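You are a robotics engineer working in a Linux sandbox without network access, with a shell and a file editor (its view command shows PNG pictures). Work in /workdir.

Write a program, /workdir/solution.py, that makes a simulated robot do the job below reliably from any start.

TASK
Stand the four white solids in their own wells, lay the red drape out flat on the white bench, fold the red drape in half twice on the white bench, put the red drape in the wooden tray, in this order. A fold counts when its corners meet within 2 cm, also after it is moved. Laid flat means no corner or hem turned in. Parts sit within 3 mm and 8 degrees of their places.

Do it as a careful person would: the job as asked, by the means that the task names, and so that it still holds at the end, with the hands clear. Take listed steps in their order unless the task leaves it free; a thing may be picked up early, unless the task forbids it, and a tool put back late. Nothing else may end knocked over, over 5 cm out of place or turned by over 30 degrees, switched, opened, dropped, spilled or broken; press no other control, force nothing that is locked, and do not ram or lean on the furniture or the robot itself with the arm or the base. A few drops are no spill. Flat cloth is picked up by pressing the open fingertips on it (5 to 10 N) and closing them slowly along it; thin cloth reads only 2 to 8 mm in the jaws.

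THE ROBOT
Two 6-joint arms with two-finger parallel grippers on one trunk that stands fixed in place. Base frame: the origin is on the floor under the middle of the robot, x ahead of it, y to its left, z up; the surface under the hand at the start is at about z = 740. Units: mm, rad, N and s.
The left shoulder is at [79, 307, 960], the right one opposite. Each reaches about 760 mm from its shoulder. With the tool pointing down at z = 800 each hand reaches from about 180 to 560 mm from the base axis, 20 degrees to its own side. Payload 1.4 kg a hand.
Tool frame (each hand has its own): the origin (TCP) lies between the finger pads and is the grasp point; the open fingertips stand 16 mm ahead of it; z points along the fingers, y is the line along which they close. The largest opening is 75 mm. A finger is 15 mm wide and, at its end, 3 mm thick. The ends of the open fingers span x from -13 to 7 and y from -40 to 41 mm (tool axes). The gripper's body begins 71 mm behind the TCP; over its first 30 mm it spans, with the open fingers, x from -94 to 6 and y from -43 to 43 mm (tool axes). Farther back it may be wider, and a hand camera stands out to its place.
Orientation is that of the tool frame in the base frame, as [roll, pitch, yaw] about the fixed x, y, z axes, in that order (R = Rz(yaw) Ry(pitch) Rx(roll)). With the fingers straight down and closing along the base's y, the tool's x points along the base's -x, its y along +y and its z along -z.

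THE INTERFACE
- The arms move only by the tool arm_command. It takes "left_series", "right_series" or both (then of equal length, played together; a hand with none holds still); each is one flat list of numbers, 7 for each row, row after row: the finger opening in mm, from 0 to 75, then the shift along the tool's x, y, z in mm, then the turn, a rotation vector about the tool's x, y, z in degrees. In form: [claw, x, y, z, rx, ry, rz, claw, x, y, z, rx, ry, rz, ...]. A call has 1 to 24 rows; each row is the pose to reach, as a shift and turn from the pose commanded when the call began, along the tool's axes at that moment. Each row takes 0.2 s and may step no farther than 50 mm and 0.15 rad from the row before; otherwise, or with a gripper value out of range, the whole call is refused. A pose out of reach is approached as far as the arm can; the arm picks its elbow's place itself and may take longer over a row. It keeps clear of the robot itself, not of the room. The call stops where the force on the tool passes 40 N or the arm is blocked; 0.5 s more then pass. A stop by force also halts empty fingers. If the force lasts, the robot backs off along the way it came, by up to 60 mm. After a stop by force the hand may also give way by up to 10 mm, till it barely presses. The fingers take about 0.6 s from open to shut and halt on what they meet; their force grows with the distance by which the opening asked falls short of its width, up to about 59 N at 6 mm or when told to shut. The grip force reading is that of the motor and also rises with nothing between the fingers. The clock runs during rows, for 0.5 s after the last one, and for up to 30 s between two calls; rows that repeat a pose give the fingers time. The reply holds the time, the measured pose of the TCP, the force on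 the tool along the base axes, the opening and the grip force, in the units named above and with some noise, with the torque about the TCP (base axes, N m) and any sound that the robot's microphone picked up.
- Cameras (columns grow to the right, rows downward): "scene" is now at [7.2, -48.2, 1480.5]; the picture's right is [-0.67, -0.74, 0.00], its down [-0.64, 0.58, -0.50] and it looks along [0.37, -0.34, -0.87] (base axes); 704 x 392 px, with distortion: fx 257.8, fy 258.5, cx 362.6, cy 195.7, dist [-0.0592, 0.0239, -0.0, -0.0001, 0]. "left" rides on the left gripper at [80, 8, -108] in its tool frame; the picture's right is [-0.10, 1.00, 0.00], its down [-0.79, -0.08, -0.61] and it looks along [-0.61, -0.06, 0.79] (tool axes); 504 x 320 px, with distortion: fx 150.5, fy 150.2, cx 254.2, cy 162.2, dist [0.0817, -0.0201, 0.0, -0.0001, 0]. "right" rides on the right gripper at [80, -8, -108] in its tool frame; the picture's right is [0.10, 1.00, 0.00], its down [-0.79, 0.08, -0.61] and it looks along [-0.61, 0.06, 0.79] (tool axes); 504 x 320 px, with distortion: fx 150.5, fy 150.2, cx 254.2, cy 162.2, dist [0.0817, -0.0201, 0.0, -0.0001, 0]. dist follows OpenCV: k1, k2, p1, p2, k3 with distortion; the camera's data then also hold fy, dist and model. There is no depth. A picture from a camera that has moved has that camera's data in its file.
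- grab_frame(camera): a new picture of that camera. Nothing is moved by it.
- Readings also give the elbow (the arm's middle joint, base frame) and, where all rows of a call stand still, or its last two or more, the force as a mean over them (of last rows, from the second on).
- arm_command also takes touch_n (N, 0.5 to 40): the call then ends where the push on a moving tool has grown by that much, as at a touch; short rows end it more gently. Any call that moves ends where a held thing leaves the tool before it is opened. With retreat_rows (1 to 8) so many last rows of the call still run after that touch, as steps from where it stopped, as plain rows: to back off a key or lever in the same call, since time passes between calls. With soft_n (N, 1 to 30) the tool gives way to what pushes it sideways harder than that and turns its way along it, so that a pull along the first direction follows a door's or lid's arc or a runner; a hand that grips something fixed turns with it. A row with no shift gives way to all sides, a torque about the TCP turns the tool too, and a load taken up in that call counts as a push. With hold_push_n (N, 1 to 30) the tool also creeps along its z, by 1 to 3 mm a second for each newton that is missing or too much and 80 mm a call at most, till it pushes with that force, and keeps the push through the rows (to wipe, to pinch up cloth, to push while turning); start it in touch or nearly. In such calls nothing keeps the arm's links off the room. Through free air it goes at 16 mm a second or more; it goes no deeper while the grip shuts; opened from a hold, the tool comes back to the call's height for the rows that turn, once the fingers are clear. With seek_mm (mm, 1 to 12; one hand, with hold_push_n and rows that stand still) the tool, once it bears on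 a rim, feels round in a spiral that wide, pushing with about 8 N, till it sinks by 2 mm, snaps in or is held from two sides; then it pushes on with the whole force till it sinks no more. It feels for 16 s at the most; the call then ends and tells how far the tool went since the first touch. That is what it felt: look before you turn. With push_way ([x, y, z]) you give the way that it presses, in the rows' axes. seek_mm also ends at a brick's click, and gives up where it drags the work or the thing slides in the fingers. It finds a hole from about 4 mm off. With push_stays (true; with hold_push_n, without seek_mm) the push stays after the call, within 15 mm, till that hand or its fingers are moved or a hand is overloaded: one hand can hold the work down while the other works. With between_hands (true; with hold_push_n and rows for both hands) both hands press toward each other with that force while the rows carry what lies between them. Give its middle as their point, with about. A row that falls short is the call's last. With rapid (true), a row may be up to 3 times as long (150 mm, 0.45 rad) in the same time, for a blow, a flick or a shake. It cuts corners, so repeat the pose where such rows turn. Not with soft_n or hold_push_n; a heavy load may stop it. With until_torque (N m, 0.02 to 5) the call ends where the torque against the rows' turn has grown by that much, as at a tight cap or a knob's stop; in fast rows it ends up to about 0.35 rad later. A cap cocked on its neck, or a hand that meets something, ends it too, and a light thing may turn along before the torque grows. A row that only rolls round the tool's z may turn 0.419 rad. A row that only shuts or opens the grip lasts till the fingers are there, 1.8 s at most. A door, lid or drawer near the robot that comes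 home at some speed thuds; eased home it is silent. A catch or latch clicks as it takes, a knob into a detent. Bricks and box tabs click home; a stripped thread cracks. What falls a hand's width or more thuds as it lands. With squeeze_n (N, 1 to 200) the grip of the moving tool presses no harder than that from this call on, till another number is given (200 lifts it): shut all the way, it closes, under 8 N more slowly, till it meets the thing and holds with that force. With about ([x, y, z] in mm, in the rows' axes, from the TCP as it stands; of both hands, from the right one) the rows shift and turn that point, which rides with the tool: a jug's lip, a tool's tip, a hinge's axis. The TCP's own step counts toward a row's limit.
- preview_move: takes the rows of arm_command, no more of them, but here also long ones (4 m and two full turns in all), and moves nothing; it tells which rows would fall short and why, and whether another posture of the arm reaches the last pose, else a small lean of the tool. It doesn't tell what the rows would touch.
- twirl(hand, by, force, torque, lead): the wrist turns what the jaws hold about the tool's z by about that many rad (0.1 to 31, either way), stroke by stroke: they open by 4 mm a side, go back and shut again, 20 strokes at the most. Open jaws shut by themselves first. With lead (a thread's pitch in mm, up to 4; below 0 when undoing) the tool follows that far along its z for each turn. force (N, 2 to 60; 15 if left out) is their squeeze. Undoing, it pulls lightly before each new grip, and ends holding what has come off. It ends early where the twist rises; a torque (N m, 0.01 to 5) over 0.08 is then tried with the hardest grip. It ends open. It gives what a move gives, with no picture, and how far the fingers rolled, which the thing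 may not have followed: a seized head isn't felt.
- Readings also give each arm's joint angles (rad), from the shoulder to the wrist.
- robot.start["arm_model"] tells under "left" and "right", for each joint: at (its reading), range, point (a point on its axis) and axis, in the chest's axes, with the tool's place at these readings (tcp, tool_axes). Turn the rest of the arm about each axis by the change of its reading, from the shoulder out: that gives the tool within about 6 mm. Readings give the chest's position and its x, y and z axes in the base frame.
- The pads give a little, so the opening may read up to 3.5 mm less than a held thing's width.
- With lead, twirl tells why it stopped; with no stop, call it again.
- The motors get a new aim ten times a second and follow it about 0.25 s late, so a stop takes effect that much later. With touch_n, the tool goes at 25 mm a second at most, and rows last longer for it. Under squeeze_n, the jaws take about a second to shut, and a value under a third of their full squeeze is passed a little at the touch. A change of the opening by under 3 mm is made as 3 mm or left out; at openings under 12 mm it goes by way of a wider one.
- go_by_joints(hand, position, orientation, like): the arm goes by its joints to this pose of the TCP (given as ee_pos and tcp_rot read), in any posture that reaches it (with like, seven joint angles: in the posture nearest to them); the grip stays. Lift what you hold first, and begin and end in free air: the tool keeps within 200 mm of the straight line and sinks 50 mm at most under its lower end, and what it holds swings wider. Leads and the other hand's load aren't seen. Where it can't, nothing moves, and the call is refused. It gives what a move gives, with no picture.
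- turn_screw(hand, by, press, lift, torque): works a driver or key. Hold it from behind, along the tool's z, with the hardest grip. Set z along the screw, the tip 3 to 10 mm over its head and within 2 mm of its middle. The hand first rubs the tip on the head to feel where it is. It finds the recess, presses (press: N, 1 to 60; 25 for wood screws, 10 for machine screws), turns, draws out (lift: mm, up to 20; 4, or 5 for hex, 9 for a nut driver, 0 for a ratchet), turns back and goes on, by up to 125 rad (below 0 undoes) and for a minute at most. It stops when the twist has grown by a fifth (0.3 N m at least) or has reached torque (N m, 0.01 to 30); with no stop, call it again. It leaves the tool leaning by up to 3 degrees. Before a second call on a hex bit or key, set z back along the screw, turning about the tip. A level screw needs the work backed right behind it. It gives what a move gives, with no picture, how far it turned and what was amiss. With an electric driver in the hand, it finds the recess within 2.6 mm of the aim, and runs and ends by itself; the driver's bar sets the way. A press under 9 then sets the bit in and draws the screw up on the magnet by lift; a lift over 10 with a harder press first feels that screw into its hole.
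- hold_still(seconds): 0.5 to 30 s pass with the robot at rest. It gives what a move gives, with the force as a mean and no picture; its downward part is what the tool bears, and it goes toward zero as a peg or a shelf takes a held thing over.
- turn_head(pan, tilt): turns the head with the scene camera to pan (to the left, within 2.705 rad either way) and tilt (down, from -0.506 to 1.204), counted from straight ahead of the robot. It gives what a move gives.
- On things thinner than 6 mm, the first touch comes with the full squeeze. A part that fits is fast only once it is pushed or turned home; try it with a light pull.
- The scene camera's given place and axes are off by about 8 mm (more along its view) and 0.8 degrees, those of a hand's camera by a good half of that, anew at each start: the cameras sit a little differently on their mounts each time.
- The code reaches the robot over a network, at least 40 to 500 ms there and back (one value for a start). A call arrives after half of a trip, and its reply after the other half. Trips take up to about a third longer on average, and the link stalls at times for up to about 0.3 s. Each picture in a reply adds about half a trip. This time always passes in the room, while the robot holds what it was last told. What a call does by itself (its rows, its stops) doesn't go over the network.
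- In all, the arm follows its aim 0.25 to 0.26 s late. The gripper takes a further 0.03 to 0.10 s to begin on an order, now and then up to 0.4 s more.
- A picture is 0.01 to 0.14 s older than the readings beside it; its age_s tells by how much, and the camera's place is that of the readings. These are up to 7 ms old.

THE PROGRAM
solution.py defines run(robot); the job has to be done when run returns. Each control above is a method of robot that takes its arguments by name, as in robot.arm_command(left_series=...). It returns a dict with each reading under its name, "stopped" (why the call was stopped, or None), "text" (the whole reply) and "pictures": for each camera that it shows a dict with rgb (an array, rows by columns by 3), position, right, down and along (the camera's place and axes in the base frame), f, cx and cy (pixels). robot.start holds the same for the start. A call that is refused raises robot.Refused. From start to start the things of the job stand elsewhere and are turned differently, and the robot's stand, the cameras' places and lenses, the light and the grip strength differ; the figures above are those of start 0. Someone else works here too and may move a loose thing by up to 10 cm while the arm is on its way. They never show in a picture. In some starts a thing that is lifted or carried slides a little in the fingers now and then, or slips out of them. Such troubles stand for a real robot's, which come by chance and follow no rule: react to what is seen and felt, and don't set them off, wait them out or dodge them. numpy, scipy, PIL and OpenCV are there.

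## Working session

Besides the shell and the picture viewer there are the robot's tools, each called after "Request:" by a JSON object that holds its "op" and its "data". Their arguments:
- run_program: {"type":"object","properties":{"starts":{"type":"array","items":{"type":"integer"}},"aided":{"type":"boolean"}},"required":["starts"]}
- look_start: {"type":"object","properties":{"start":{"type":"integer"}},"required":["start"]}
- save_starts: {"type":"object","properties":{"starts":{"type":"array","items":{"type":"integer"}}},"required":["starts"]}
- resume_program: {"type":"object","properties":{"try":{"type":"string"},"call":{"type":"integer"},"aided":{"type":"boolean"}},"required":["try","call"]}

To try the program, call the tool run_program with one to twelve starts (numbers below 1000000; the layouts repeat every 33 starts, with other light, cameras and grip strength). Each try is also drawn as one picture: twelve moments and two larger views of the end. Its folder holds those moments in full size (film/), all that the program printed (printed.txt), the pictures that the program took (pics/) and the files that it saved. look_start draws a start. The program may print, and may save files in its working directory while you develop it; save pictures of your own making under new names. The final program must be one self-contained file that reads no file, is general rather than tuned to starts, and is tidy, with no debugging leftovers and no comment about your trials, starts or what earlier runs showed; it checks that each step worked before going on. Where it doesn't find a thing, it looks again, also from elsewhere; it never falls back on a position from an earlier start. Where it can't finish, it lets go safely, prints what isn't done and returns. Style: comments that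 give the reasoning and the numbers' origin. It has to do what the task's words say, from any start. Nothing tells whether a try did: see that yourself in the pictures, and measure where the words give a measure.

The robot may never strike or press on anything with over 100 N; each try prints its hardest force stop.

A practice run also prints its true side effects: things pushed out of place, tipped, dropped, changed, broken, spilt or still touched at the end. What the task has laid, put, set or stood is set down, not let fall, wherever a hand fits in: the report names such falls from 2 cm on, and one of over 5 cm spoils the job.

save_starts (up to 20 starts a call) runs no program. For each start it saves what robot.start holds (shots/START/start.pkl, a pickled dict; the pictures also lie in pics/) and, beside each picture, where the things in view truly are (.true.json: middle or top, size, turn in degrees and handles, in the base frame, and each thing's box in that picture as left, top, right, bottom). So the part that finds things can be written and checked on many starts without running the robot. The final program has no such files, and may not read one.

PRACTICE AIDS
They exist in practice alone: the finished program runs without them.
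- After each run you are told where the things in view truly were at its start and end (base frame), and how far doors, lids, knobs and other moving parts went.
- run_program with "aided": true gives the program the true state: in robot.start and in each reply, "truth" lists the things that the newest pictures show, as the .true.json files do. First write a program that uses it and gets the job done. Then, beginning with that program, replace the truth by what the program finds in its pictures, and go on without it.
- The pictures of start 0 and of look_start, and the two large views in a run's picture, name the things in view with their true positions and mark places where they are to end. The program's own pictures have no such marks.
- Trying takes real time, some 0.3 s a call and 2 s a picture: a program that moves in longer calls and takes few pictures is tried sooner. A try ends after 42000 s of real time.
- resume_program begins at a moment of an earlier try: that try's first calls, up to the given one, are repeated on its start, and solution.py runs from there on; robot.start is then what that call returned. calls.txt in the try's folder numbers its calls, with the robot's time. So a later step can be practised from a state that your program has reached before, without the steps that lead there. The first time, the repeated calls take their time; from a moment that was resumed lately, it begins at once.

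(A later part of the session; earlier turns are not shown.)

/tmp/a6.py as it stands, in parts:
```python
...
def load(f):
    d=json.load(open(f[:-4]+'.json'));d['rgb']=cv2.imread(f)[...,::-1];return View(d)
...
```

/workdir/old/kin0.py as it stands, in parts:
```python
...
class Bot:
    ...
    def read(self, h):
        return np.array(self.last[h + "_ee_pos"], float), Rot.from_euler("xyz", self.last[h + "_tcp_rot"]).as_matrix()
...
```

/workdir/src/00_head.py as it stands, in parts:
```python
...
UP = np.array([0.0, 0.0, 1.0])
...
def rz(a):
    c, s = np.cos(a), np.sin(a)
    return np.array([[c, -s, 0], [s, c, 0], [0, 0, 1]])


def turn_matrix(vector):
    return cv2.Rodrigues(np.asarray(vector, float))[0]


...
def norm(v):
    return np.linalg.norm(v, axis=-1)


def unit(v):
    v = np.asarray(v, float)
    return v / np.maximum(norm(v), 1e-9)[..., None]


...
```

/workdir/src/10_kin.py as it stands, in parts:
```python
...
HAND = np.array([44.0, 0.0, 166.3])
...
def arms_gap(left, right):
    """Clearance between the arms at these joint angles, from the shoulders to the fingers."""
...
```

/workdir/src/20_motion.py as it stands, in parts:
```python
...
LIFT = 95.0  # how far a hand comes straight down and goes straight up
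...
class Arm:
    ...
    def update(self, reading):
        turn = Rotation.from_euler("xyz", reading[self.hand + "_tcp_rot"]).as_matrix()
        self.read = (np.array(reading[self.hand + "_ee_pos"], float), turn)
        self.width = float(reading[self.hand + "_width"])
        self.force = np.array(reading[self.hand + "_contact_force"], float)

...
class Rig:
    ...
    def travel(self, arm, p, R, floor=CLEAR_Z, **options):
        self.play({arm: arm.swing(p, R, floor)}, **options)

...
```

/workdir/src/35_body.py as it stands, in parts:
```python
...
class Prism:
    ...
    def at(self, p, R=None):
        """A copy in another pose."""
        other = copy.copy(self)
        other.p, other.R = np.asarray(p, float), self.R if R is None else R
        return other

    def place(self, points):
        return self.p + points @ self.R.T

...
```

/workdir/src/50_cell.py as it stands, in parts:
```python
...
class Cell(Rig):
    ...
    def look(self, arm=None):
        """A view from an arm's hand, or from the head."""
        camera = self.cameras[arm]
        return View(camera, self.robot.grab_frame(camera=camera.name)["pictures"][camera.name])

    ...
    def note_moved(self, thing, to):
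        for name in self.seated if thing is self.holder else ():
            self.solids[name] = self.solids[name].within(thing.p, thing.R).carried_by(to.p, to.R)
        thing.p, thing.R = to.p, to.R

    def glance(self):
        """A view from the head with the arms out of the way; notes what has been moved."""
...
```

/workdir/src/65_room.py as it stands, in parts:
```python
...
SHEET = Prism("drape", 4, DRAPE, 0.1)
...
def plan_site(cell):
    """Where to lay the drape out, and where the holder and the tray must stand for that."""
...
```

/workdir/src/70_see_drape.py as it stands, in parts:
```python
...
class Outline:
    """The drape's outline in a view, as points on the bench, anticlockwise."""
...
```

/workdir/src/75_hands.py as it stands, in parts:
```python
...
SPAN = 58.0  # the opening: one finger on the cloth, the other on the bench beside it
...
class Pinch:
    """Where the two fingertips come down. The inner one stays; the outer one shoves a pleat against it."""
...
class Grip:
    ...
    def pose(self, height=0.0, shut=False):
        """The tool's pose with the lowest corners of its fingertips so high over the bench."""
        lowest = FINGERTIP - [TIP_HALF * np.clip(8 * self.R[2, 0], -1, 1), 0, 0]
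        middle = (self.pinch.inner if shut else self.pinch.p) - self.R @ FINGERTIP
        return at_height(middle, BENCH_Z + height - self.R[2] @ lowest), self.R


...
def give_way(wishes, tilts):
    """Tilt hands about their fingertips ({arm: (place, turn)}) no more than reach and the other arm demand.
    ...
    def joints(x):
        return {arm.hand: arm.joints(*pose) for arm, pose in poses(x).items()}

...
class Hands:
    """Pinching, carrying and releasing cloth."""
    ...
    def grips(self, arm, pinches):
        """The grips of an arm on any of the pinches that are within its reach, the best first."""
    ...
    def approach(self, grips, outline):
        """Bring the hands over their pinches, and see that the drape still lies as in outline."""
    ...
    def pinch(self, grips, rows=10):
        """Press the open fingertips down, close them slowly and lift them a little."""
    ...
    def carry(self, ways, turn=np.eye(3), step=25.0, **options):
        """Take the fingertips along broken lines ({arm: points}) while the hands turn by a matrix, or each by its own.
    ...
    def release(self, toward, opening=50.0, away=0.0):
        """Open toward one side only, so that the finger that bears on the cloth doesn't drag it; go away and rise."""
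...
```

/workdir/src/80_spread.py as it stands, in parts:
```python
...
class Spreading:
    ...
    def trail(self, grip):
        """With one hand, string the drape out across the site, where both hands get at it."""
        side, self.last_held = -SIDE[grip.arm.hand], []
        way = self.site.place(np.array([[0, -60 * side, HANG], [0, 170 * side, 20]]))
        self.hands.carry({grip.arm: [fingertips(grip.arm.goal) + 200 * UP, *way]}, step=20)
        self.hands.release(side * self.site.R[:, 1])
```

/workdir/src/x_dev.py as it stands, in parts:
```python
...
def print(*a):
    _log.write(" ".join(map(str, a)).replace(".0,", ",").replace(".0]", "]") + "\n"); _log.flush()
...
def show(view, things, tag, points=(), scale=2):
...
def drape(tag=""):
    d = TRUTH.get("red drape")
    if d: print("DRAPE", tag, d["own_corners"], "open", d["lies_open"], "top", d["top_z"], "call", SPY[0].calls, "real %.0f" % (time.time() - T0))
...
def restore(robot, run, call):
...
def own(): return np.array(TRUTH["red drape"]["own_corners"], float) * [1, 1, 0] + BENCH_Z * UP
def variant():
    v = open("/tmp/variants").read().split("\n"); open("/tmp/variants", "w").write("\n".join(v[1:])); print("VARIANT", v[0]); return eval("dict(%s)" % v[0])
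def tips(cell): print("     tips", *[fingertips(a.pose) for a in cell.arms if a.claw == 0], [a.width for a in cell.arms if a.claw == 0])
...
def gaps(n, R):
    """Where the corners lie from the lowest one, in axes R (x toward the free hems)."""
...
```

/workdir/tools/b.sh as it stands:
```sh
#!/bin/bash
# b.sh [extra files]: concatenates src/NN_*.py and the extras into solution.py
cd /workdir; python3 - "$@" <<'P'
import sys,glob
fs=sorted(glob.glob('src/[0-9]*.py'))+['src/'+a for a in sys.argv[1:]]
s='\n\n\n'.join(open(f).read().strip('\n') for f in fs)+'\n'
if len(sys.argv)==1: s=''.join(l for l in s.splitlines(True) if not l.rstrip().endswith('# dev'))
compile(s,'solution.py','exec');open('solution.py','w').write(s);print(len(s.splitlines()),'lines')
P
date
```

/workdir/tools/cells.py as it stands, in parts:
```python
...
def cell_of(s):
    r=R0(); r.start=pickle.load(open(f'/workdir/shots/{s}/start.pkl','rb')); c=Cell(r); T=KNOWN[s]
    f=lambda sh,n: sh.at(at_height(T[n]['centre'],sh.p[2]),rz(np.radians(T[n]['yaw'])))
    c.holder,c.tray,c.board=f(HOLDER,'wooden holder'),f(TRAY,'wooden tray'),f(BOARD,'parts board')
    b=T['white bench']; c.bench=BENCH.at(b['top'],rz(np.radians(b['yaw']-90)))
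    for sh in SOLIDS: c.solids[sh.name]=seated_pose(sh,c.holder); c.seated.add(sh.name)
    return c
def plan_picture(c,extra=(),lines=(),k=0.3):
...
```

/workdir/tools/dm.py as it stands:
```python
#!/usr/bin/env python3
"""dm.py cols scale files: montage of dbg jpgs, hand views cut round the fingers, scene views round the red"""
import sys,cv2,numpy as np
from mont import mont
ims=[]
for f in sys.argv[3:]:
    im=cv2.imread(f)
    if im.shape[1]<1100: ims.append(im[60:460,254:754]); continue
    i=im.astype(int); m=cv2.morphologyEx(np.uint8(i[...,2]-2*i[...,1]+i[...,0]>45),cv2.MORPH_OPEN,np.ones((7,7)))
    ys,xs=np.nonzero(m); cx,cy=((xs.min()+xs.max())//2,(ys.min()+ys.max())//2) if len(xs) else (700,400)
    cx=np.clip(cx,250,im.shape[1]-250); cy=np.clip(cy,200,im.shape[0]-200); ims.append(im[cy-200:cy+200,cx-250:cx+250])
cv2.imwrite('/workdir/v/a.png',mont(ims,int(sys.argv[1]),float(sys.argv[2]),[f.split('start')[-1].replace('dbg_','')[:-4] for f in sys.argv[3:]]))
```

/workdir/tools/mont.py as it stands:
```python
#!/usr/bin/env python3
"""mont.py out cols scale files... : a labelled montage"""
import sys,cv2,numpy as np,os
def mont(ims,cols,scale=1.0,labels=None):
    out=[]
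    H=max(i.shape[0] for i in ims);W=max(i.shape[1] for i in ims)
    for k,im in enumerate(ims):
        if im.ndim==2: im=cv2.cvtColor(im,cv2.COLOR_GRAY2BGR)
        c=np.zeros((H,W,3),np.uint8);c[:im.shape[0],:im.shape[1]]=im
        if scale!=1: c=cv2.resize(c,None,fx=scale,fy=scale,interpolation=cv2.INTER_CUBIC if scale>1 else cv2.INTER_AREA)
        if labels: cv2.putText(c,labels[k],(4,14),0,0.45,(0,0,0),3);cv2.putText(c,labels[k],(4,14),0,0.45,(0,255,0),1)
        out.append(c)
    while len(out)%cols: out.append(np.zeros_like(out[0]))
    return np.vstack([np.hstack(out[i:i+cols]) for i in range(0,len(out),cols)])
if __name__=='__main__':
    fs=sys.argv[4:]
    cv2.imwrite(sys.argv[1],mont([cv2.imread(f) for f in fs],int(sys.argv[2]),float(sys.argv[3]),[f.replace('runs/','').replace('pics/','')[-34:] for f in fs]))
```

```bash
cd /workdir && for d in $(ls -d runs/* | tail -1); do echo $d; grep -v "refind\|agreement\|lack\|tips \[\]" $d/log.txt; done; python3 tools/dm.py 4 0.8 $d/dbg*.jpg
```

```text
runs/061_start13
VARIANT at=88, TIPPED=0, SPAN=72, PRESS=9.0
   pressed left [-3.5  0.8 -2.2] [ 0.1  1.2 13.2]
   shut left [-3.9  1.9 -2.2] [ 1.5  1.1 13.9]
   widths [3.1] call 199
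DRAPE a [[482, 239, 747], [494, 243, 741], [500, -12, 741], [487, 12, 753]] open 0.32 top 849.0 call 201 real 76
     tips [399.9 132.7 829.9] [3.1]
DRAPE b [[456, 179, 751], [479, 144, 741], [494, 79, 741], [482, 94, 753]] open 0.12 top 929.0 call 203 real 84
     tips [399.7 134.4 909.6] [3.1]
DRAPE c [[464, 102, 794], [460, 60, 775], [461, 45, 747], [427, 37, 770]] open 0.08 top 972.0 call 205 real 94
     tips [401.6  73.8 953.4] [3.1]
DRAPE d [[453, 139, 741], [462, 94, 741], [461, 45, 741], [429, 55, 741]] open 0.1 top 916.0 call 208 real 104
     tips [399.2 131.9 897. ] [3.1]
DRAPE e [[453, 139, 740], [462, 92, 741], [460, 43, 741], [431, 56, 741]] open 0.17 top 857.0 call 210 real 113
     tips [397.7 202.6 837.5] [3.1]
DRAPE B [[465, 152, 740], [474, 123, 743], [472, 82, 745], [451, 99, 750]] open 0.25 top 776.0 call 215 real 136
GAPS2 [29. -8.  3.] [70. -5.  5.] [53. 16. 10.] worst 71 xy 70
real 136
```

View /workdir/v/a.png

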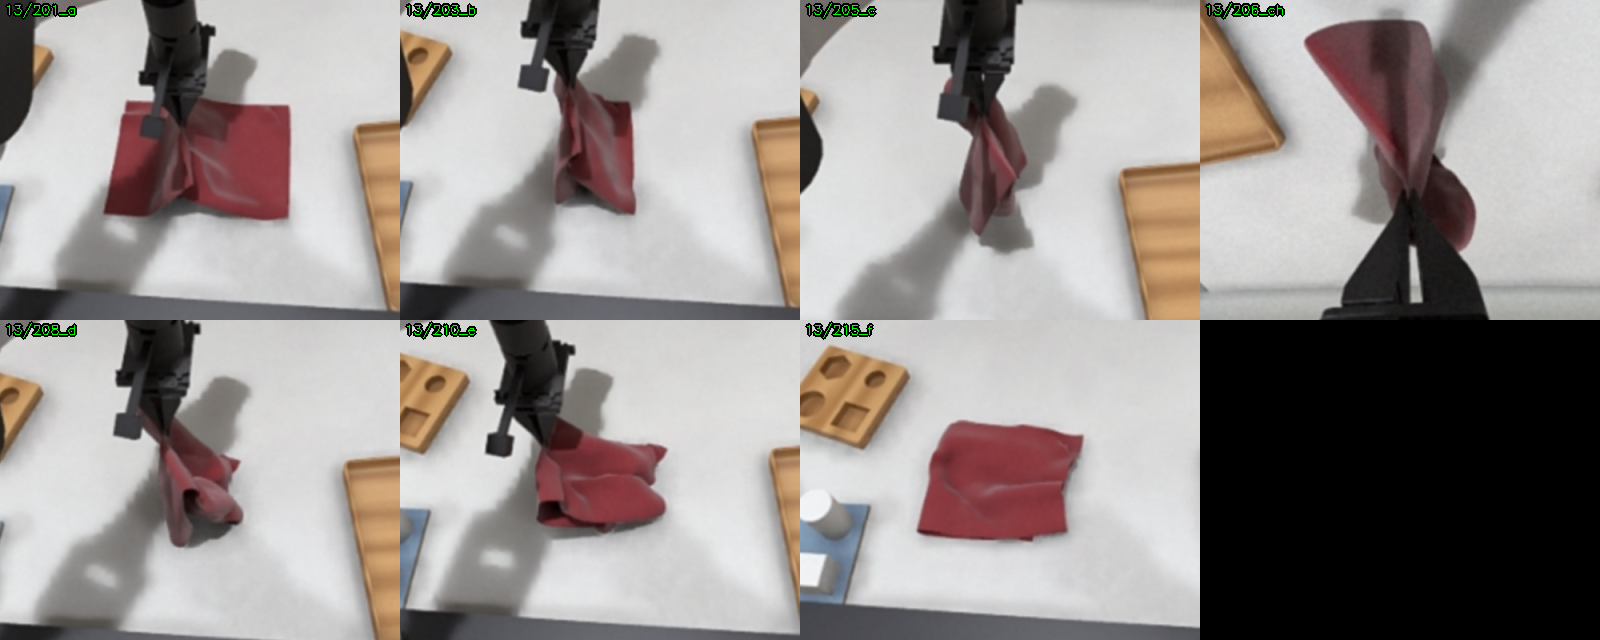

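```bash
cd /workdir
grep -h "DRAPE" runs/04[78]*/log.txt | cut -c1-130; echo; grep -h "DRAPE" runs/049*/log.txt | cut -c1-140; echo;  grep -h "DRAPE\|VARIANT" runs/02[789]*/log.txt runs/030*/log.txt | cut -c1-140; ls runs/059_start13/film runs/059_start13/pics | head -40
```

```text
DRAPE got [[481, 314, 747], [488, 321, 741], [493, 303, 758], [482, 306, 751]] open 0.24 top 762.0 call 224 real 36
DRAPE rim [[375, 66, 747], [382, 72, 741], [390, 49, 758], [376, 57, 751]] open 0.22 top 817.0 call 227 real 56
DRAPE half [[394, -55, 749], [401, -48, 741], [409, -65, 761], [395, -60, 750]] open 0.23 top 814.0 call 230 real 68
DRAPE down [[415, -161, 751], [420, -157, 746], [432, -182, 761], [414, -169, 754]] open 0.26 top 770.0 call 236 real 92
DRAPE C [[416, -166, 751], [421, -162, 746], [433, -187, 761], [415, -174, 754]] open 0.26 top 765.0 call 240 real 103
DRAPE box [[481, 318, 747], [489, 324, 741], [493, 309, 764], [482, 312, 750]] open 0.26 top 764.0 call 214 real 1
DRAPE turned [[420, 202, 747], [420, 211, 741], [444, 201, 754], [427, 196, 751]] open 0.23 top 782.0 call 225 real 47
DRAPE box [[420, 202, 747], [420, 211, 741], [444, 201, 755], [426, 197, 751]] open 0.26 top 765.0 call 230 real 59
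DRAPE rim [[498, -72, 747], [497, -63, 741], [523, -73, 757], [504, -80, 750]] open 0.21 top 815.0 call 241 real 117
DRAPE half [[501, -126, 744], [503, -120, 741], [525, -140, 748], [504, -133, 748]] open 0.22 top 815.0 call 243 real 130
DRAPE down [[418, -177, 766], [424, -168, 768], [431, -183, 771], [413, -173, 767]] open 0.23 top 773.0 call 247 real 152
DRAPE box [[417, -178, 766], [423, -168, 768], [431, -183, 770], [413, -173, 767]] open 0.25 top 770.0 call 251 real 162

DRAPE spread [[607, 311, 742], [227, 316, 742], [213, -78, 741], [602, -80, 744]] open 0.99 top 750.0 call 152 real 608
DRAPE got [[576, 283, 773], [228, 312, 742], [217, -81, 741], [586, -54, 753]] open 0.95 top 773.0 call 165 real 634
DRAPE mid [[270, 296, 882], [498, 299, 741], [482, -90, 741], [277, -58, 859]] open 0.62 top 882.0 call 173 real 685
DRAPE over [[460, 299, 777], [519, 301, 741], [461, -86, 741], [429, -55, 753]] open 0.53 top 777.0 call 178 real 706
DRAPE end [[475, 299, 771], [522, 301, 741], [460, -86, 741], [449, -54, 752]] open 0.51 top 771.0 call 180 real 714
DRAPE once [[495, 309, 756], [523, 301, 741], [460, -86, 741], [457, -68, 742]] open 0.52 top 757.0 call 185 real 723
DRAPE got2 [[493, 299, 751], [520, 290, 741], [437, -91, 746], [427, -69, 742]] open 0.48 top 774.0 call 197 real 746
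DRAPE top [[493, 299, 751], [520, 291, 741], [485, 192, 862], [475, 174, 856]] open 0.28 top 906.0 call 199 real 760
DRAPE over2 [[494, 300, 748], [521, 291, 741], [508, 289, 743], [494, 262, 753]] open 0.25 top 795.0 call 202 real 776
DRAPE end2 [[496, 302, 748], [522, 292, 741], [512, 302, 741], [498, 277, 752]] open 0.25 top 793.0 call 204 real 783
DRAPE twice [[497, 302, 744], [522, 292, 741], [521, 300, 741], [500, 283, 744]] open 0.25 top 780.0 call 208 real 797
DRAPE spread [[497, 302, 744], [522, 292, 741], [521, 300, 741], [500, 283, 744]] open 0.25 top 780.0 call 213 real 800
DRAPE spread [[497, 302, 744], [522, 292, 741], [521, 300, 741], [500, 283, 744]] open 0.25 top 780.0 call 225 real 821
DRAPE spread [[497, 302, 744], [522, 292, 741], [521, 300, 741], [500, 283, 744]] open 0.25 top 780.0 call 237 real 842
DRAPE spread [[497, 302, 744], [522, 292, 741], [521, 300, 741], [500, 283, 744]] open 0.25 top 780.0 call 249 real 859
DRAPE spread [[460, 243, 741], [378, 165, 741], [398, 84, 741], [385, 39, 747]] open 0.29 top 779.0 call 273 real 987

DRAPE got [[588, 300, 781], [237, 313, 742], [231, -79, 741], [600, -57, 755]] open 0.96 top 781.0 call 164 real 30
DRAPE over [[252, 291, 777], [228, 316, 743], [199, -77, 741], [251, -58, 744]] open 0.48 top 777.0 call 170 real 54
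DRAPE open [[265, 305, 772], [215, 315, 743], [173, -60, 741], [239, -57, 743]] open 0.48 top 772.0 call 174 real 64
DRAPE up [[275, 311, 759], [215, 316, 743], [174, -61, 741], [240, -58, 743]] open 0.48 top 759.0 call 177 real 71
DRAPE fold1 [[275, 311, 759], [215, 316, 743], [174, -61, 741], [240, -58, 743]] open 0.48 top 759.0 call 180 real 75
DRAPE got2 [[278, 299, 758], [217, 306, 743], [186, -85, 741], [264, -55, 779]] open 0.45 top 791.0 call 189 real 109
DRAPE mid2 [[278, 299, 758], [217, 306, 743], [270, 115, 811], [291, 157, 855]] open 0.27 top 902.0 call 191 real 119
DRAPE over2 [[287, 304, 753], [225, 312, 743], [238, 231, 745], [276, 288, 764]] open 0.24 top 791.0 call 196 real 136
DRAPE open2 [[288, 305, 745], [225, 312, 743], [228, 244, 746], [271, 310, 749]] open 0.25 top 773.0 call 198 real 141
DRAPE up2 [[288, 306, 744], [225, 312, 743], [227, 246, 745], [271, 310, 748]] open 0.25 top 773.0 call 200 real 146
DRAPE fold2 [[288, 306, 744], [225, 312, 743], [227, 246, 745], [271, 310, 748]] open 0.25 top 773.0 call 202 real 149
VARIANT kind="fold", alpha=90, inset=(28, 8), z=20
DRAPE over [[236, 286, 762], [212, 325, 742], [211, -69, 741], [235, -38, 761]] open 0.45 top 781.0 call 168 real 72
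DRAPE open [[219, 306, 751], [212, 325, 742], [206, -66, 741], [226, -55, 759]] open 0.46 top 761.0 call 171 real 78
DRAPE up [[219, 306, 750], [212, 325, 742], [206, -66, 741], [226, -55, 760]] open 0.46 top 760.0 call 174 real 83
DRAPE fold1 [[219, 306, 750], [212, 325, 742], [206, -66, 741], [226, -55, 760]] open 0.46 top 760.0 call 176 real 86
VARIANT kind="u", alpha=45, inset=(27, 27)
DRAPE hang [[500, 292, 1138], [513, 297, 747], [512, -94, 766], [529, -54, 1120]] open 0.12 top 1144.0 call 165 real 69
DRAPE mid [[295, 295, 942], [505, 287, 741], [474, -103, 741], [305, -57, 901]] open 0.56 top 942.0 call 169 real 82
DRAPE over [[471, 294, 773], [518, 290, 741], [471, -103, 741], [478, -61, 741]] open 0.5 top 773.0 call 172 real 96
DRAPE up [[505, 308, 747], [518, 289, 741], [472, -103, 741], [489, -69, 741]] open 0.51 top 760.0 call 176 real 103
DRAPE fold1 [[505, 308, 747], [518, 289, 741], [472, -103, 741], [489, -69, 741]] open 0.51 top 760.0 call 179 real 107
runs/059_start13/film:
00_419s.png
01_419s.png
02_419s.png
03_419s.png
04_419s.png
05_442s.png
06_442s.png
07_451s.png
08_457s.png
09_461s.png
10_461s.png
11_461s.png

runs/059_start13/pics:
229_scene.json
229_scene.png
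230_scene.json
230_scene.png
231_scene.json
231_scene.png
235_left.json
235_left.png
248_scene.json
248_scene.png
251_scene.json
251_scene.png
253_scene.json
253_scene.png
```

```bash
cd /workdir && ls runs/044_start13/*.jpg && python3 tools/dm.py 3 0.9 runs/044_start13/dbg*.jpg
```

```text
runs/044_start13/dbg_199_lgot.jpg
runs/044_start13/dbg_201_stop.jpg
runs/044_start13/dbg_202_ltop.jpg
runs/044_start13/dbg_204_snear.jpg
runs/044_start13/dbg_205_lnear.jpg
runs/044_start13/dbg_209_lover.jpg
runs/044_start13/dbg_212_lup.jpg
runs/044_start13/dbg_214_B.jpg
```

View /workdir/v/a.png

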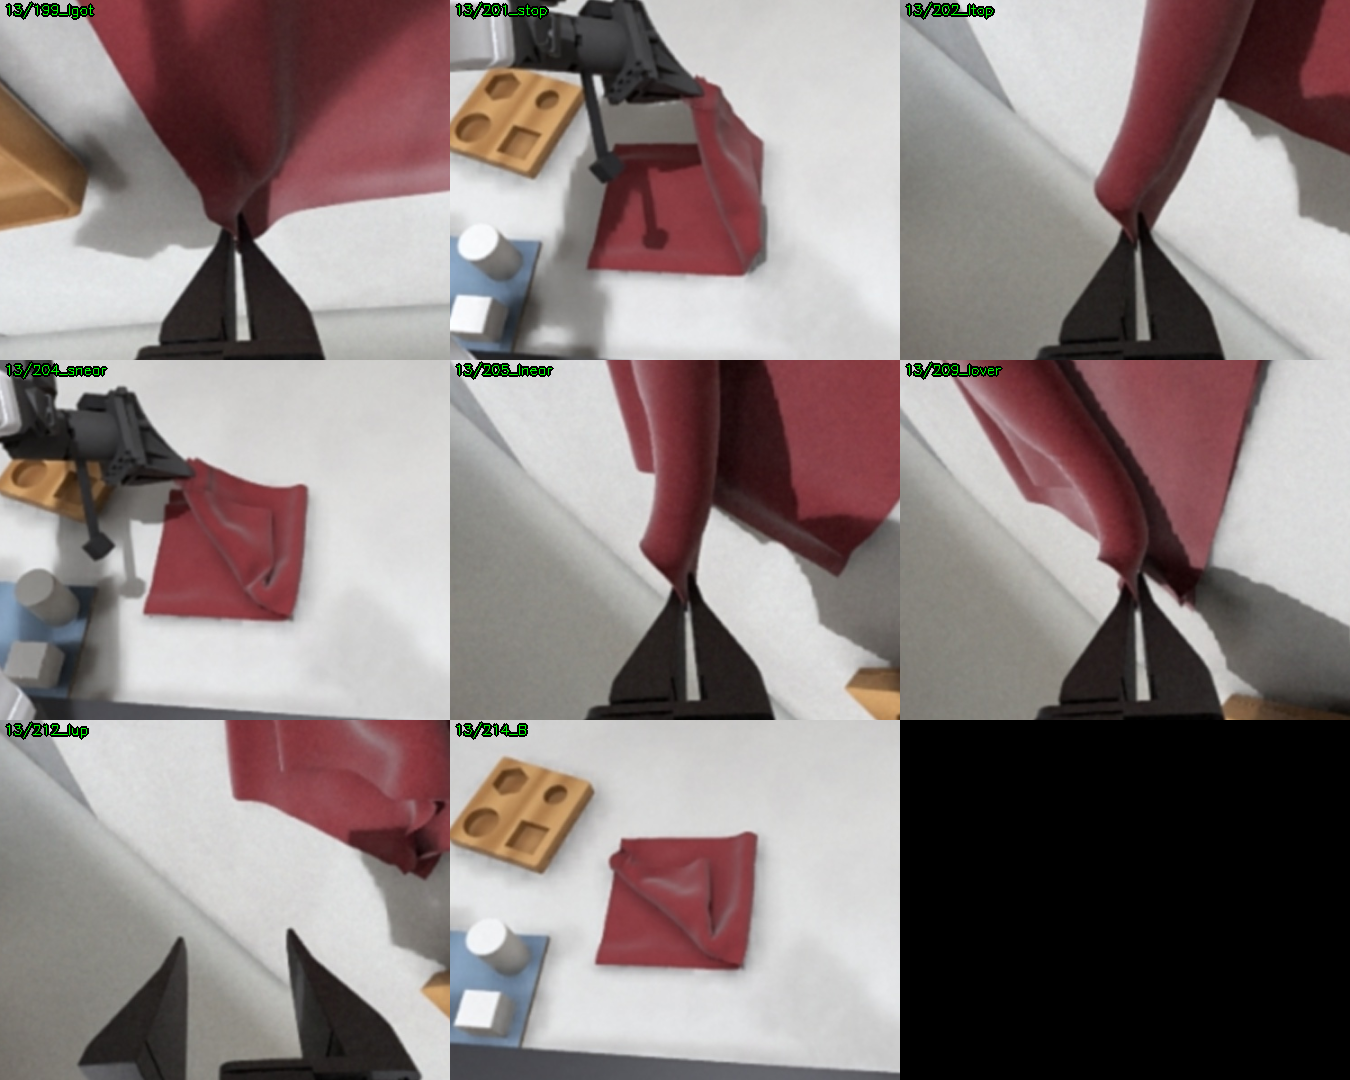

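```bash
cd /workdir && cat > src/x_run.py <<'EOF'


def main(robot):
    v = variant(); globals().update({k: x for k, x in v.items() if k.isupper()})
    c, more = restore(robot, "031_start13", 188); h = Hands(c); L, R = c.arms
    c.look(); o = own(); inward = unit(o[1] - o[2]); back = np.cross(UP, inward); axis = back
    inner = {L: o[2] + v["at"] * back + 34 * inward, R: o[2] + v["at2"] * back + 36 * inward}
    def see(t): show(c.look(), [], t); drape(t); tips(c); print("gap", arms_gap(L.q, R.q))
    out = Outline(c.look())
    g = h.grips(L, [Pinch(inner[L], inward)])[0]
    h.approach([g], out); h.pinch([g])
    h.carry({L: [inner[L] + 22 * UP]}, turn_matrix(np.radians(v["tilt"]) * axis), step=1)
    gs = h.grips(R, [Pinch(inner[R], inward)])
    g = max(gs, key=lambda g: min(35, *[arms_gap(L.q, R.joints(*g.pose(z))) for z in (0, 40, LIFT)]) / 30 + g.merit)
    c.travel(R, *g.pose(LIFT), claw=SPAN); h.pinch([g]); see("a")
    def go(x, z, step=12): h.carry({arm: [inner[arm] + x * inward + z * UP] for arm in c.arms}, step=step)
    d = v["draw"]
    go(-d, 50); see("b"); moved = (o[1] - own()[1]) @ inward; print("moved", moved)
    go(160 - moved, v["z"]); see("c"); go(290 - moved, 50); go(335 - moved, 20); see("d")
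    h.release(UP + inward * 0.3, 24, 50 * inward)
    show(c.glance(), [], "f"); drape("B"); gaps(2, np.array([inward, back, UP]).T)
EOF
tools/b.sh x_dev.py x_run.py
echo 'at=34, at2=145, tilt=50, draw=70, z=90' > /tmp/variants
```

```text
2556 lines
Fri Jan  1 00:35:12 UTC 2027
```

Request:
{"op": "resume_program", "data": {"try": "031_start13", "call": 188, "aided": true}}

```text
start 13: the program ran to its end; ended at 489 s after 36 calls; force stops 0; side effects: drape tray was pushed out of place; picture: runs/062_start13/film.png
truly, at the start (base frame, mm): wooden holder middle [520.0, 469.0, 752.0], turned -16.0 degrees; white cube middle [220.0, 420.0, 770.0], turned -90.0 degrees; white cylinder middle [300.0, 421.0, 783.0], turned -90.0 degrees; white six-sided prism middle [321.0, 556.0, 776.0], turned -94.0 degrees; white ball middle [219.0, 504.0, 774.0], turned -90.0 degrees; red drape middle [450.0, 168.0, 758.0], its own corners [[489.0, 214.0, 741.0], [359.0, 281.0, 741.0], [456.0, 122.0, 743.0], [552.0, 99.0, 741.0]], 24% lying open; drape tray top [337.0, -213.0, 745.0], turned -81.0 degrees; parts board middle [259.0, 462.0, 747.0], turned -90.0 degrees; wooden tray middle [337.0, -213.0, 754.0], turned -81.0 degrees
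truly, at the end (base frame, mm): wooden holder middle [520.0, 469.0, 752.0], turned -16.0 degrees; white cube middle [220.0, 420.0, 770.0], turned -90.0 degrees; white cylinder middle [300.0, 421.0, 783.0], turned -90.0 degrees; white six-sided prism middle [321.0, 556.0, 776.0], turned -94.0 degrees; white ball middle [219.0, 504.0, 774.0], turned -90.0 degrees; red drape middle [412.0, 155.0, 743.0], its own corners [[505.0, 237.0, 752.0], [514.0, 244.0, 741.0], [483.0, 255.0, 746.0], [476.0, 244.0, 747.0]], 27% lying open; white bench top [496.0, 140.0, 740.0], turned 90.0 degrees; drape tray top [339.0, -268.0, 745.0], turned -81.0 degrees; parts board middle [259.0, 462.0, 747.0], turned -90.0 degrees
```

```bash
cd /workdir && for d in $(ls -d runs/* | tail -1); do echo $d; grep -v "refind\|agreement\|tips \[\]" $d/log.txt; done; python3 tools/dm.py 3 0.9 $d/dbg*.jpg
```

```text
runs/062_start13
VARIANT at=34, at2=145, tilt=50, draw=70, z=90
   pressed left [-2.2  5.1 -1.8] [ 2.9 -4.7 13.8]
   shut left [-2.2 -3.3 -1.2] [ 5.9 -6.6  4.6]
   widths [2] call 201
   pressed right [-5.3 -2.5 -3.5] [ 0.3  0.5 12. ]
   shut right [ -2.1 -13.6  -2.8] [-2.3 -6.3  9. ]
   widths [2] call 211
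DRAPE a [[474, 313, 747], [487, 320, 741], [488, -19, 770], [480, -11, 766]] open 0.45 top 785.0 call 212 real 157
     tips [460.8 -21.1 756.2] [357.7 -36.3 757.5] [2, 2]
gap 0.29937654541047465
   lack 0.00 [-7. -1. -7.  7.  0.  0.] 0.1 s
DRAPE b [[502, 239, 747], [515, 244, 741], [494, -93, 800], [486, -86, 796]] open 0.45 top 810.0 call 214 real 176
     tips [465.8 -94.6 788.4] [ 355.1 -106.9  789.6] [2, 2]
gap 33.89784024885293
moved 83.8201128653184
   lack 0.00 [-7. -1. -6.  6. -0.  0.] 0.1 s
DRAPE c [[502, 238, 747], [516, 244, 741], [488, 52, 835], [479, 59, 833]] open 0.34 top 846.0 call 216 real 203
     tips [459.4  51.  824.4] [351.3  40.3 825.9] [2, 2]
gap 29.619208628342868
   lack 0.00 [-7. -1. -6.  6. -1.  1.] 0.1 s
   lack 0.00 [-6. -1. -6.  9. -3.  1.] 0.1 s
DRAPE d [[504, 239, 749], [516, 244, 741], [481, 224, 770], [473, 232, 766]] open 0.25 top 778.0 call 219 real 246
     tips [452.1 224.7 756.9] [343.5 216.  756.4] [2, 2]
gap 27.902551687986822
   lack 0.00 [-4.  2. -5. 24. -5.  4.] 0.2 s
DRAPE B [[505, 237, 752], [514, 244, 741], [483, 255, 746], [476, 244, 747]] open 0.27 top 759.0 call 224 real 275
GAPS2 [12. 31.  5.] [ 1. 38.  6.] [-7.  9. 11.] worst 38 xy 38
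real 275
```

View /workdir/v/a.png

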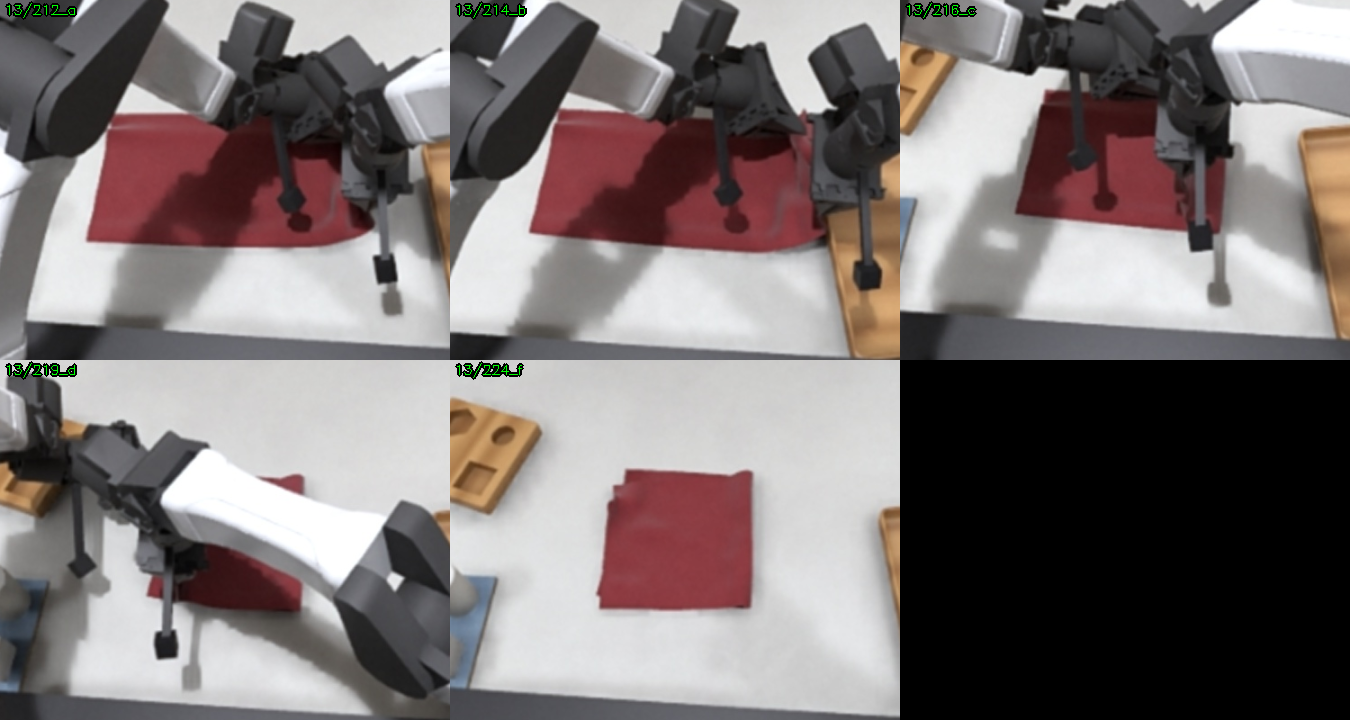

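```bash
cd /workdir && cp src/x_run.py old/x_fold2_two.py
```

```text
(no output)
```

```bash
cd /workdir && cat tools/cells.py tools/lib.py; ls /tmp/*.py old/
```

```text
"""cell_of(layout): a Cell with the true furnishing and the solids seated; draw(cells): plan pictures"""
exec(open('/workdir/tools/lib.py').read())
KNOWN=pickle.load(open('/workdir/tools/known.pkl','rb'))
KNOWN[4]['parts board']=dict(centre=[559,122,747],yaw=45)
for s,y in ((8,240),(13,140),(14,140),(15,140),(28,240)): KNOWN[s]['white bench']=dict(top=[496,y,740],yaw=90)
class R0: pass
class _S: calls=0
SPY=[_S]
def cell_of(s):
    r=R0(); r.start=pickle.load(open(f'/workdir/shots/{s}/start.pkl','rb')); c=Cell(r); T=KNOWN[s]
    f=lambda sh,n: sh.at(at_height(T[n]['centre'],sh.p[2]),rz(np.radians(T[n]['yaw'])))
    c.holder,c.tray,c.board=f(HOLDER,'wooden holder'),f(TRAY,'wooden tray'),f(BOARD,'parts board')
    b=T['white bench']; c.bench=BENCH.at(b['top'],rz(np.radians(b['yaw']-90)))
    for sh in SOLIDS: c.solids[sh.name]=seated_pose(sh,c.holder); c.seated.add(sh.name)
    return c
def plan_picture(c,extra=(),lines=(),k=0.3):
    im=np.full((int(1150*k),int(1700*k),3),255,np.uint8)
    px=lambda P: np.int32(np.c_[(850-np.reshape(P,(-1,3))[:,1])*k,(1000-np.reshape(P,(-1,3))[:,0])*k])
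    box=lambda t,col,w=1: cv2.polylines(im,[px(t.place(t.corners[:t.sides]))],True,col,w,cv2.LINE_AA)
    cv2.fillPoly(im,[px([[-80,-410,0],[150,-410,0],[150,410,0],[-80,410,0]])],(220,220,220))
    for t,col in ((c.bench,(0,0,0)),(c.holder,(0,140,220)),(c.tray,(0,140,220)),(c.board,(220,100,0))): box(t,col)
    for t,col in extra: box(t,col)
    for P in lines: cv2.polylines(im,[px(P)],False,(200,0,200),1,cv2.LINE_AA)
    return im
"""Loads the src modules for offline work."""
import glob,pickle,sys,json,time
sys.path.insert(0,'/workdir/tools')
from mont import mont
for _f in sorted(glob.glob('/workdir/src/[0-9]*.py')): exec(compile(open(_f).read(),_f,'exec'))
np.set_printoptions(precision=2,suppress=True,linewidth=170)
def bgr(v,scale=1):
    im=(np.clip(v.colour[...,::-1]*215,0,255)).astype(np.uint8)
    return cv2.resize(im,None,fx=scale,fy=scale,interpolation=cv2.INTER_CUBIC) if scale!=1 else im.copy()
def dots(im,uv,scale=1,col=(0,255,0),r=1):
    for u in np.asarray(uv).reshape(-1,2):
        if abs(u).max()<5000: cv2.circle(im,tuple(int(round(16*((x+.5)*scale-.5))) for x in u),int(16*r),col,-1,cv2.LINE_AA,4)
    return im
def load_survey(f):
    st,out=pickle.load(open(f,'rb'))
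    arms={h:Arm(h,st) for h in SIDE};cams={h:Camera(h,st,arms.get(h)) for h in ('scene','left','right')}
    V=[];T={t['name']:t for t in st['truth']}
    for o in out:
        if o['cam'] in arms: arms[o['cam']].drag=o['drag'];arms[o['cam']].width=75
        V.append(View(cams[o['cam']],o['pic']));T.update(o['truth'])
    return V,T,arms,cams

SHAPES={s.name:s for s in (CUBE,HEXAGON,CYLINDER,BALL,HOLDER,TRAY,BOARD)}
def show(*a,**k): pass
def miss(*a): return ''
def load_dbg(f):
    d=pickle.load(open(f,'rb')); v=View.__new__(View); v.__dict__.update(d['view']); v.colour=v.colour.astype(np.float32); v.grey=v.colour.mean(2)
    return v,[SHAPES[n].at(p,R) for n,p,R in d['things'] if n in SHAPES],d['points'],d['truth']
/tmp/a1.py
/tmp/a2.py
/tmp/a3.py
/tmp/a4.py
/tmp/a5.py
/tmp/a6.py
/tmp/a7.py
/tmp/b1.py
/tmp/c1.py
/tmp/c2.py
/tmp/c3.py
/tmp/c4.py
/tmp/c5.py
/tmp/d.py
/tmp/e.py
/tmp/f1.py
/tmp/f2.py
/tmp/gap.py
/tmp/gap2.py
/tmp/p1.py
/tmp/p2.py
/tmp/pairmap.py
/tmp/pl.py
/tmp/pl2.py
/tmp/reach.py
/tmp/s1.py
/tmp/site.py
/tmp/summ.py
/tmp/t1.py
/tmp/t2.py

old/:
a2.py
a3.py
a4.py
a5.py
e1.py
e2.py
e3.py
kin0.py
summ.py
vis0.py
x_cloth1.py
x_drag.py
x_fold028.py
x_fold2.py
x_fold2_one.py
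x_fold2_roll.py
x_fold2_two.py
x_pinch2.py
x_solids.py
x_spread.py
x_survey.py
x_touch.py
```

```bash
cd /workdir && cat > /tmp/g1.py <<'EOF'
exec(open('/workdir/tools/cells.py').read())
import builtins
out={}; ims=[]; names=[]
_p=print; print=lambda *a: None
for s in range(33):
    c=cell_of(s); site,goals=plan_site(c)
    out[s]=(site.p,site.R,[(g.p,g.R) for g in goals.values()])
    if s in (0,4,7,12,16,20,24,30,1,8,13,28):
        ims.append(plan_picture(c,[(site,(0,0,255))]+[(g,(0,200,0)) for t,g in goals.items() if g is not t],k=0.24)); names.append(str(s))
    _p(s,site.p[:2].round(),round(np.degrees(site.yaw)),end='; ')
pickle.dump(out,open('/workdir/tools/sites.pkl','wb'))
cv2.imwrite('/workdir/v/a.png',mont(ims,4,1,names))
EOF
time python3 /tmp/g1.py
```

```text
0 [ 410. -250.] 5; 1 [430. 150.] -5; 2 [430. 180.] -5; 3 [420.  90.] 0; 4 [ 440. -320.] 15; 5 [440.  70.] -5; 6 [420.  80.] 0; 7 [ 410. -250.] 5; 8 [430. 150.] -5; 9 [420.  90.] 0; 10 [430. 140.] -5; 11 [430. 170.] -5; 12 [ 440. -310.] 15; 13 [440. 130.] -5; 14 [420.  60.] 0; 15 [440.  90.] -5; 16 [ 400. -280.] 0; 17 [430. 150.] -5; 18 [420. 120.] 0; 19 [420. 130.] 0; 20 [ 410. -290.] 5; 21 [420. 140.] 0; 22 [450.  60.] -5; 23 [440. 110.] -5; 24 [ 440. -320.] 15; 25 [430. 180.] -5; 26 [420. 110.] 0; 27 [430. 180.] -5; 28 [430. 180.] -5; 29 [420. 110.] 0; 30 [ 420. -280.] 10; 31 [430.  60.] -5; 32 [430.  50.] -5; 
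real	1m18.397s
user	1m18.332s
sys	0m0.120s
```

View /workdir/v/a.png

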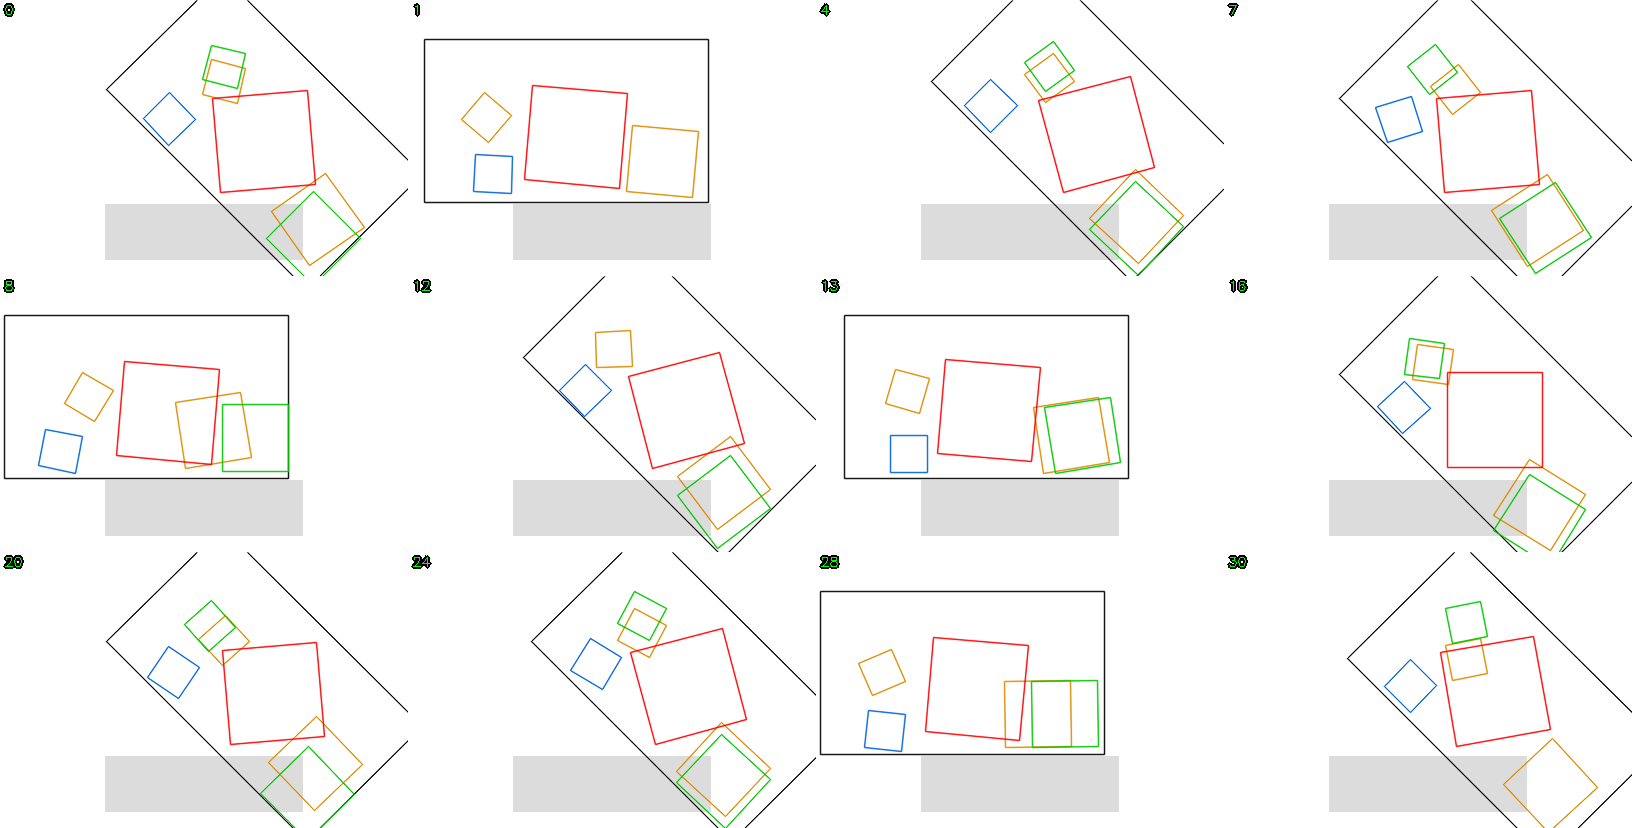

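```bash
cd /workdir && cat > /tmp/g2.py <<'EOF'
exec(open('/workdir/tools/cells.py').read())
S=pickle.load(open('/workdir/tools/sites.pkl','rb'))
for s in (13,28,32,0,4,16):
  c=cell_of(s); site=SHEET.at(*S[s][:2]); h=Hands(c)
  for t,g in zip((c.holder,c.tray),S[s][2]): c.note_moved(t,t.at(*g))
  sg=np.sign(site.p[1]); lead,trail=c.arms[::int(sg)]
  for dyaw in (0,12):
    f=site.at(site.p,rz(np.radians(dyaw)*sg)); inward=sg*f.R[:,1]; back=-f.R[:,0]
    free=f.place(np.array([85,-sg*197,0]))
    a,b=free+34*back+34*inward,free+143*back+34*inward
    g=h.grips(lead,[Pinch(a,inward)])[0]
    res=[]
    for tilt in (50,60):
      for lean in (-20,0,20):
       for tw in (-20,0,20):
        R=rz(np.radians(tw)*sg)@turn_matrix(np.radians(lean)*np.cross(UP,back))@turn_matrix(np.radians(tilt)*np.cross(UP,inward))@g.R
        t,j,l=give_way({lead:(a+22*UP,R)},np.zeros(3))
        best=max(((min(arms_gap(**j,**{trail.hand:trail.joints(*k.pose(z))}) for z in (0,40,LIFT)),np.degrees(k.lean)) for k in h.grips(trail,[Pinch(b,inward)])),default=(-99,0))
        res.append((round(best[0]),tilt,lean,tw,round(best[1]),round(np.degrees(norm(t)))))
    print(s,dyaw,round(np.degrees(g.lean)),[r for r in res if r[2:4]==(0,0)],sorted(res)[::-1][:3])
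EOF
python3 /tmp/g2.py
```

```text
13 0 30 [(3, 50, 0, 0, 15, 0), (14, 60, 0, 0, 10, 0)] [(60, 60, 20, -20, 45, 0), (59, 60, 0, -20, 45, 0), (54, 60, -20, -20, 45, 0)]
13 12 40 [(-99, 50, 0, 0, 0, 0), (-99, 60, 0, 0, 0, 0)] [(-99, 60, 20, 20, 0, 0), (-99, 60, 20, 0, 0, 0), (-99, 60, 20, -20, 0, 0)]
28 0 15 [(-99, 50, 0, 0, 0, 0), (-99, 60, 0, 0, 0, 0)] [(-99, 60, 20, 20, 0, 0), (-99, 60, 20, 0, 0, 0), (-99, 60, 20, -20, 0, 0)]
28 12 25 [(-99, 50, 0, 0, 0, 0), (-99, 60, 0, 0, 0, 0)] [(-99, 60, 20, 20, 0, 0), (-99, 60, 20, 0, 0, 0), (-99, 60, 20, -20, 0, 0)]Traceback (most recent call last):
  File "/tmp/g2.py", line 11, in <module>
    g=h.grips(lead,[Pinch(a,inward)])[0]
      ~~~~~~~~~~~~~~~~~~~~~~~~~~~~~~~^^^
IndexError: list index out of range
```

```bash
cd /workdir && sed -i 's/^  sg=np.sign/  c.tray.p=c.tray.p+25*unit(c.tray.p-site.p)\n  sg=np.sign/; s/sorted(res)\[::-1\]\[:3\]/sorted(r for r in res if r[3]==0)[::-1][:2],sorted(res)[-1]/; s/(-20,0,20):\n        R/XX/; s/for tw in (-20,0,20)/for tw in (-10,0)/' /tmp/g2.py && python3 /tmp/g2.py
```

```text
13 0 30 [(3, 50, 0, 0, 15, 0), (14, 60, 0, 0, 10, 0)] [(27, 60, 20, 0, 35, 0), (19, 50, 20, 0, 30, 0)] (47, 60, 20, -10, 40, 0)
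13 12 40 [(0, 50, 0, 0, 15, 0), (8, 60, 0, 0, 10, 0)] [(20, 60, 20, 0, 35, 0), (15, 50, 20, 0, 35, 0)] (35, 60, 20, -10, 40, 0)
28 0 15 [(27, 50, 0, 0, 20, 0), (39, 60, 0, 0, 45, 0)] [(46, 60, -20, 0, 45, 0), (44, 60, 20, 0, 45, 0)] (67, 60, -20, -10, 45, 0)
28 12 25 [(10, 50, 0, 0, 30, 0), (19, 60, 0, 0, 35, 0)] [(31, 60, 20, 0, 35, 0), (21, 60, -20, 0, 40, 0)] (53, 60, 20, -10, 40, 0)
32 0 45 [(1, 50, 0, 0, 15, 0), (4, 60, 0, 0, 15, 0)] [(19, 60, 20, 0, 35, 0), (16, 50, 20, 0, 40, 0)] (30, 60, 20, -10, 40, 0)Traceback (most recent call last):
  File "/tmp/g2.py", line 12, in <module>
    g=h.grips(lead,[Pinch(a,inward)])[0]
      ~~~~~~~~~~~~~~~~~~~~~~~~~~~~~~~^^^
IndexError: list index out of range
```

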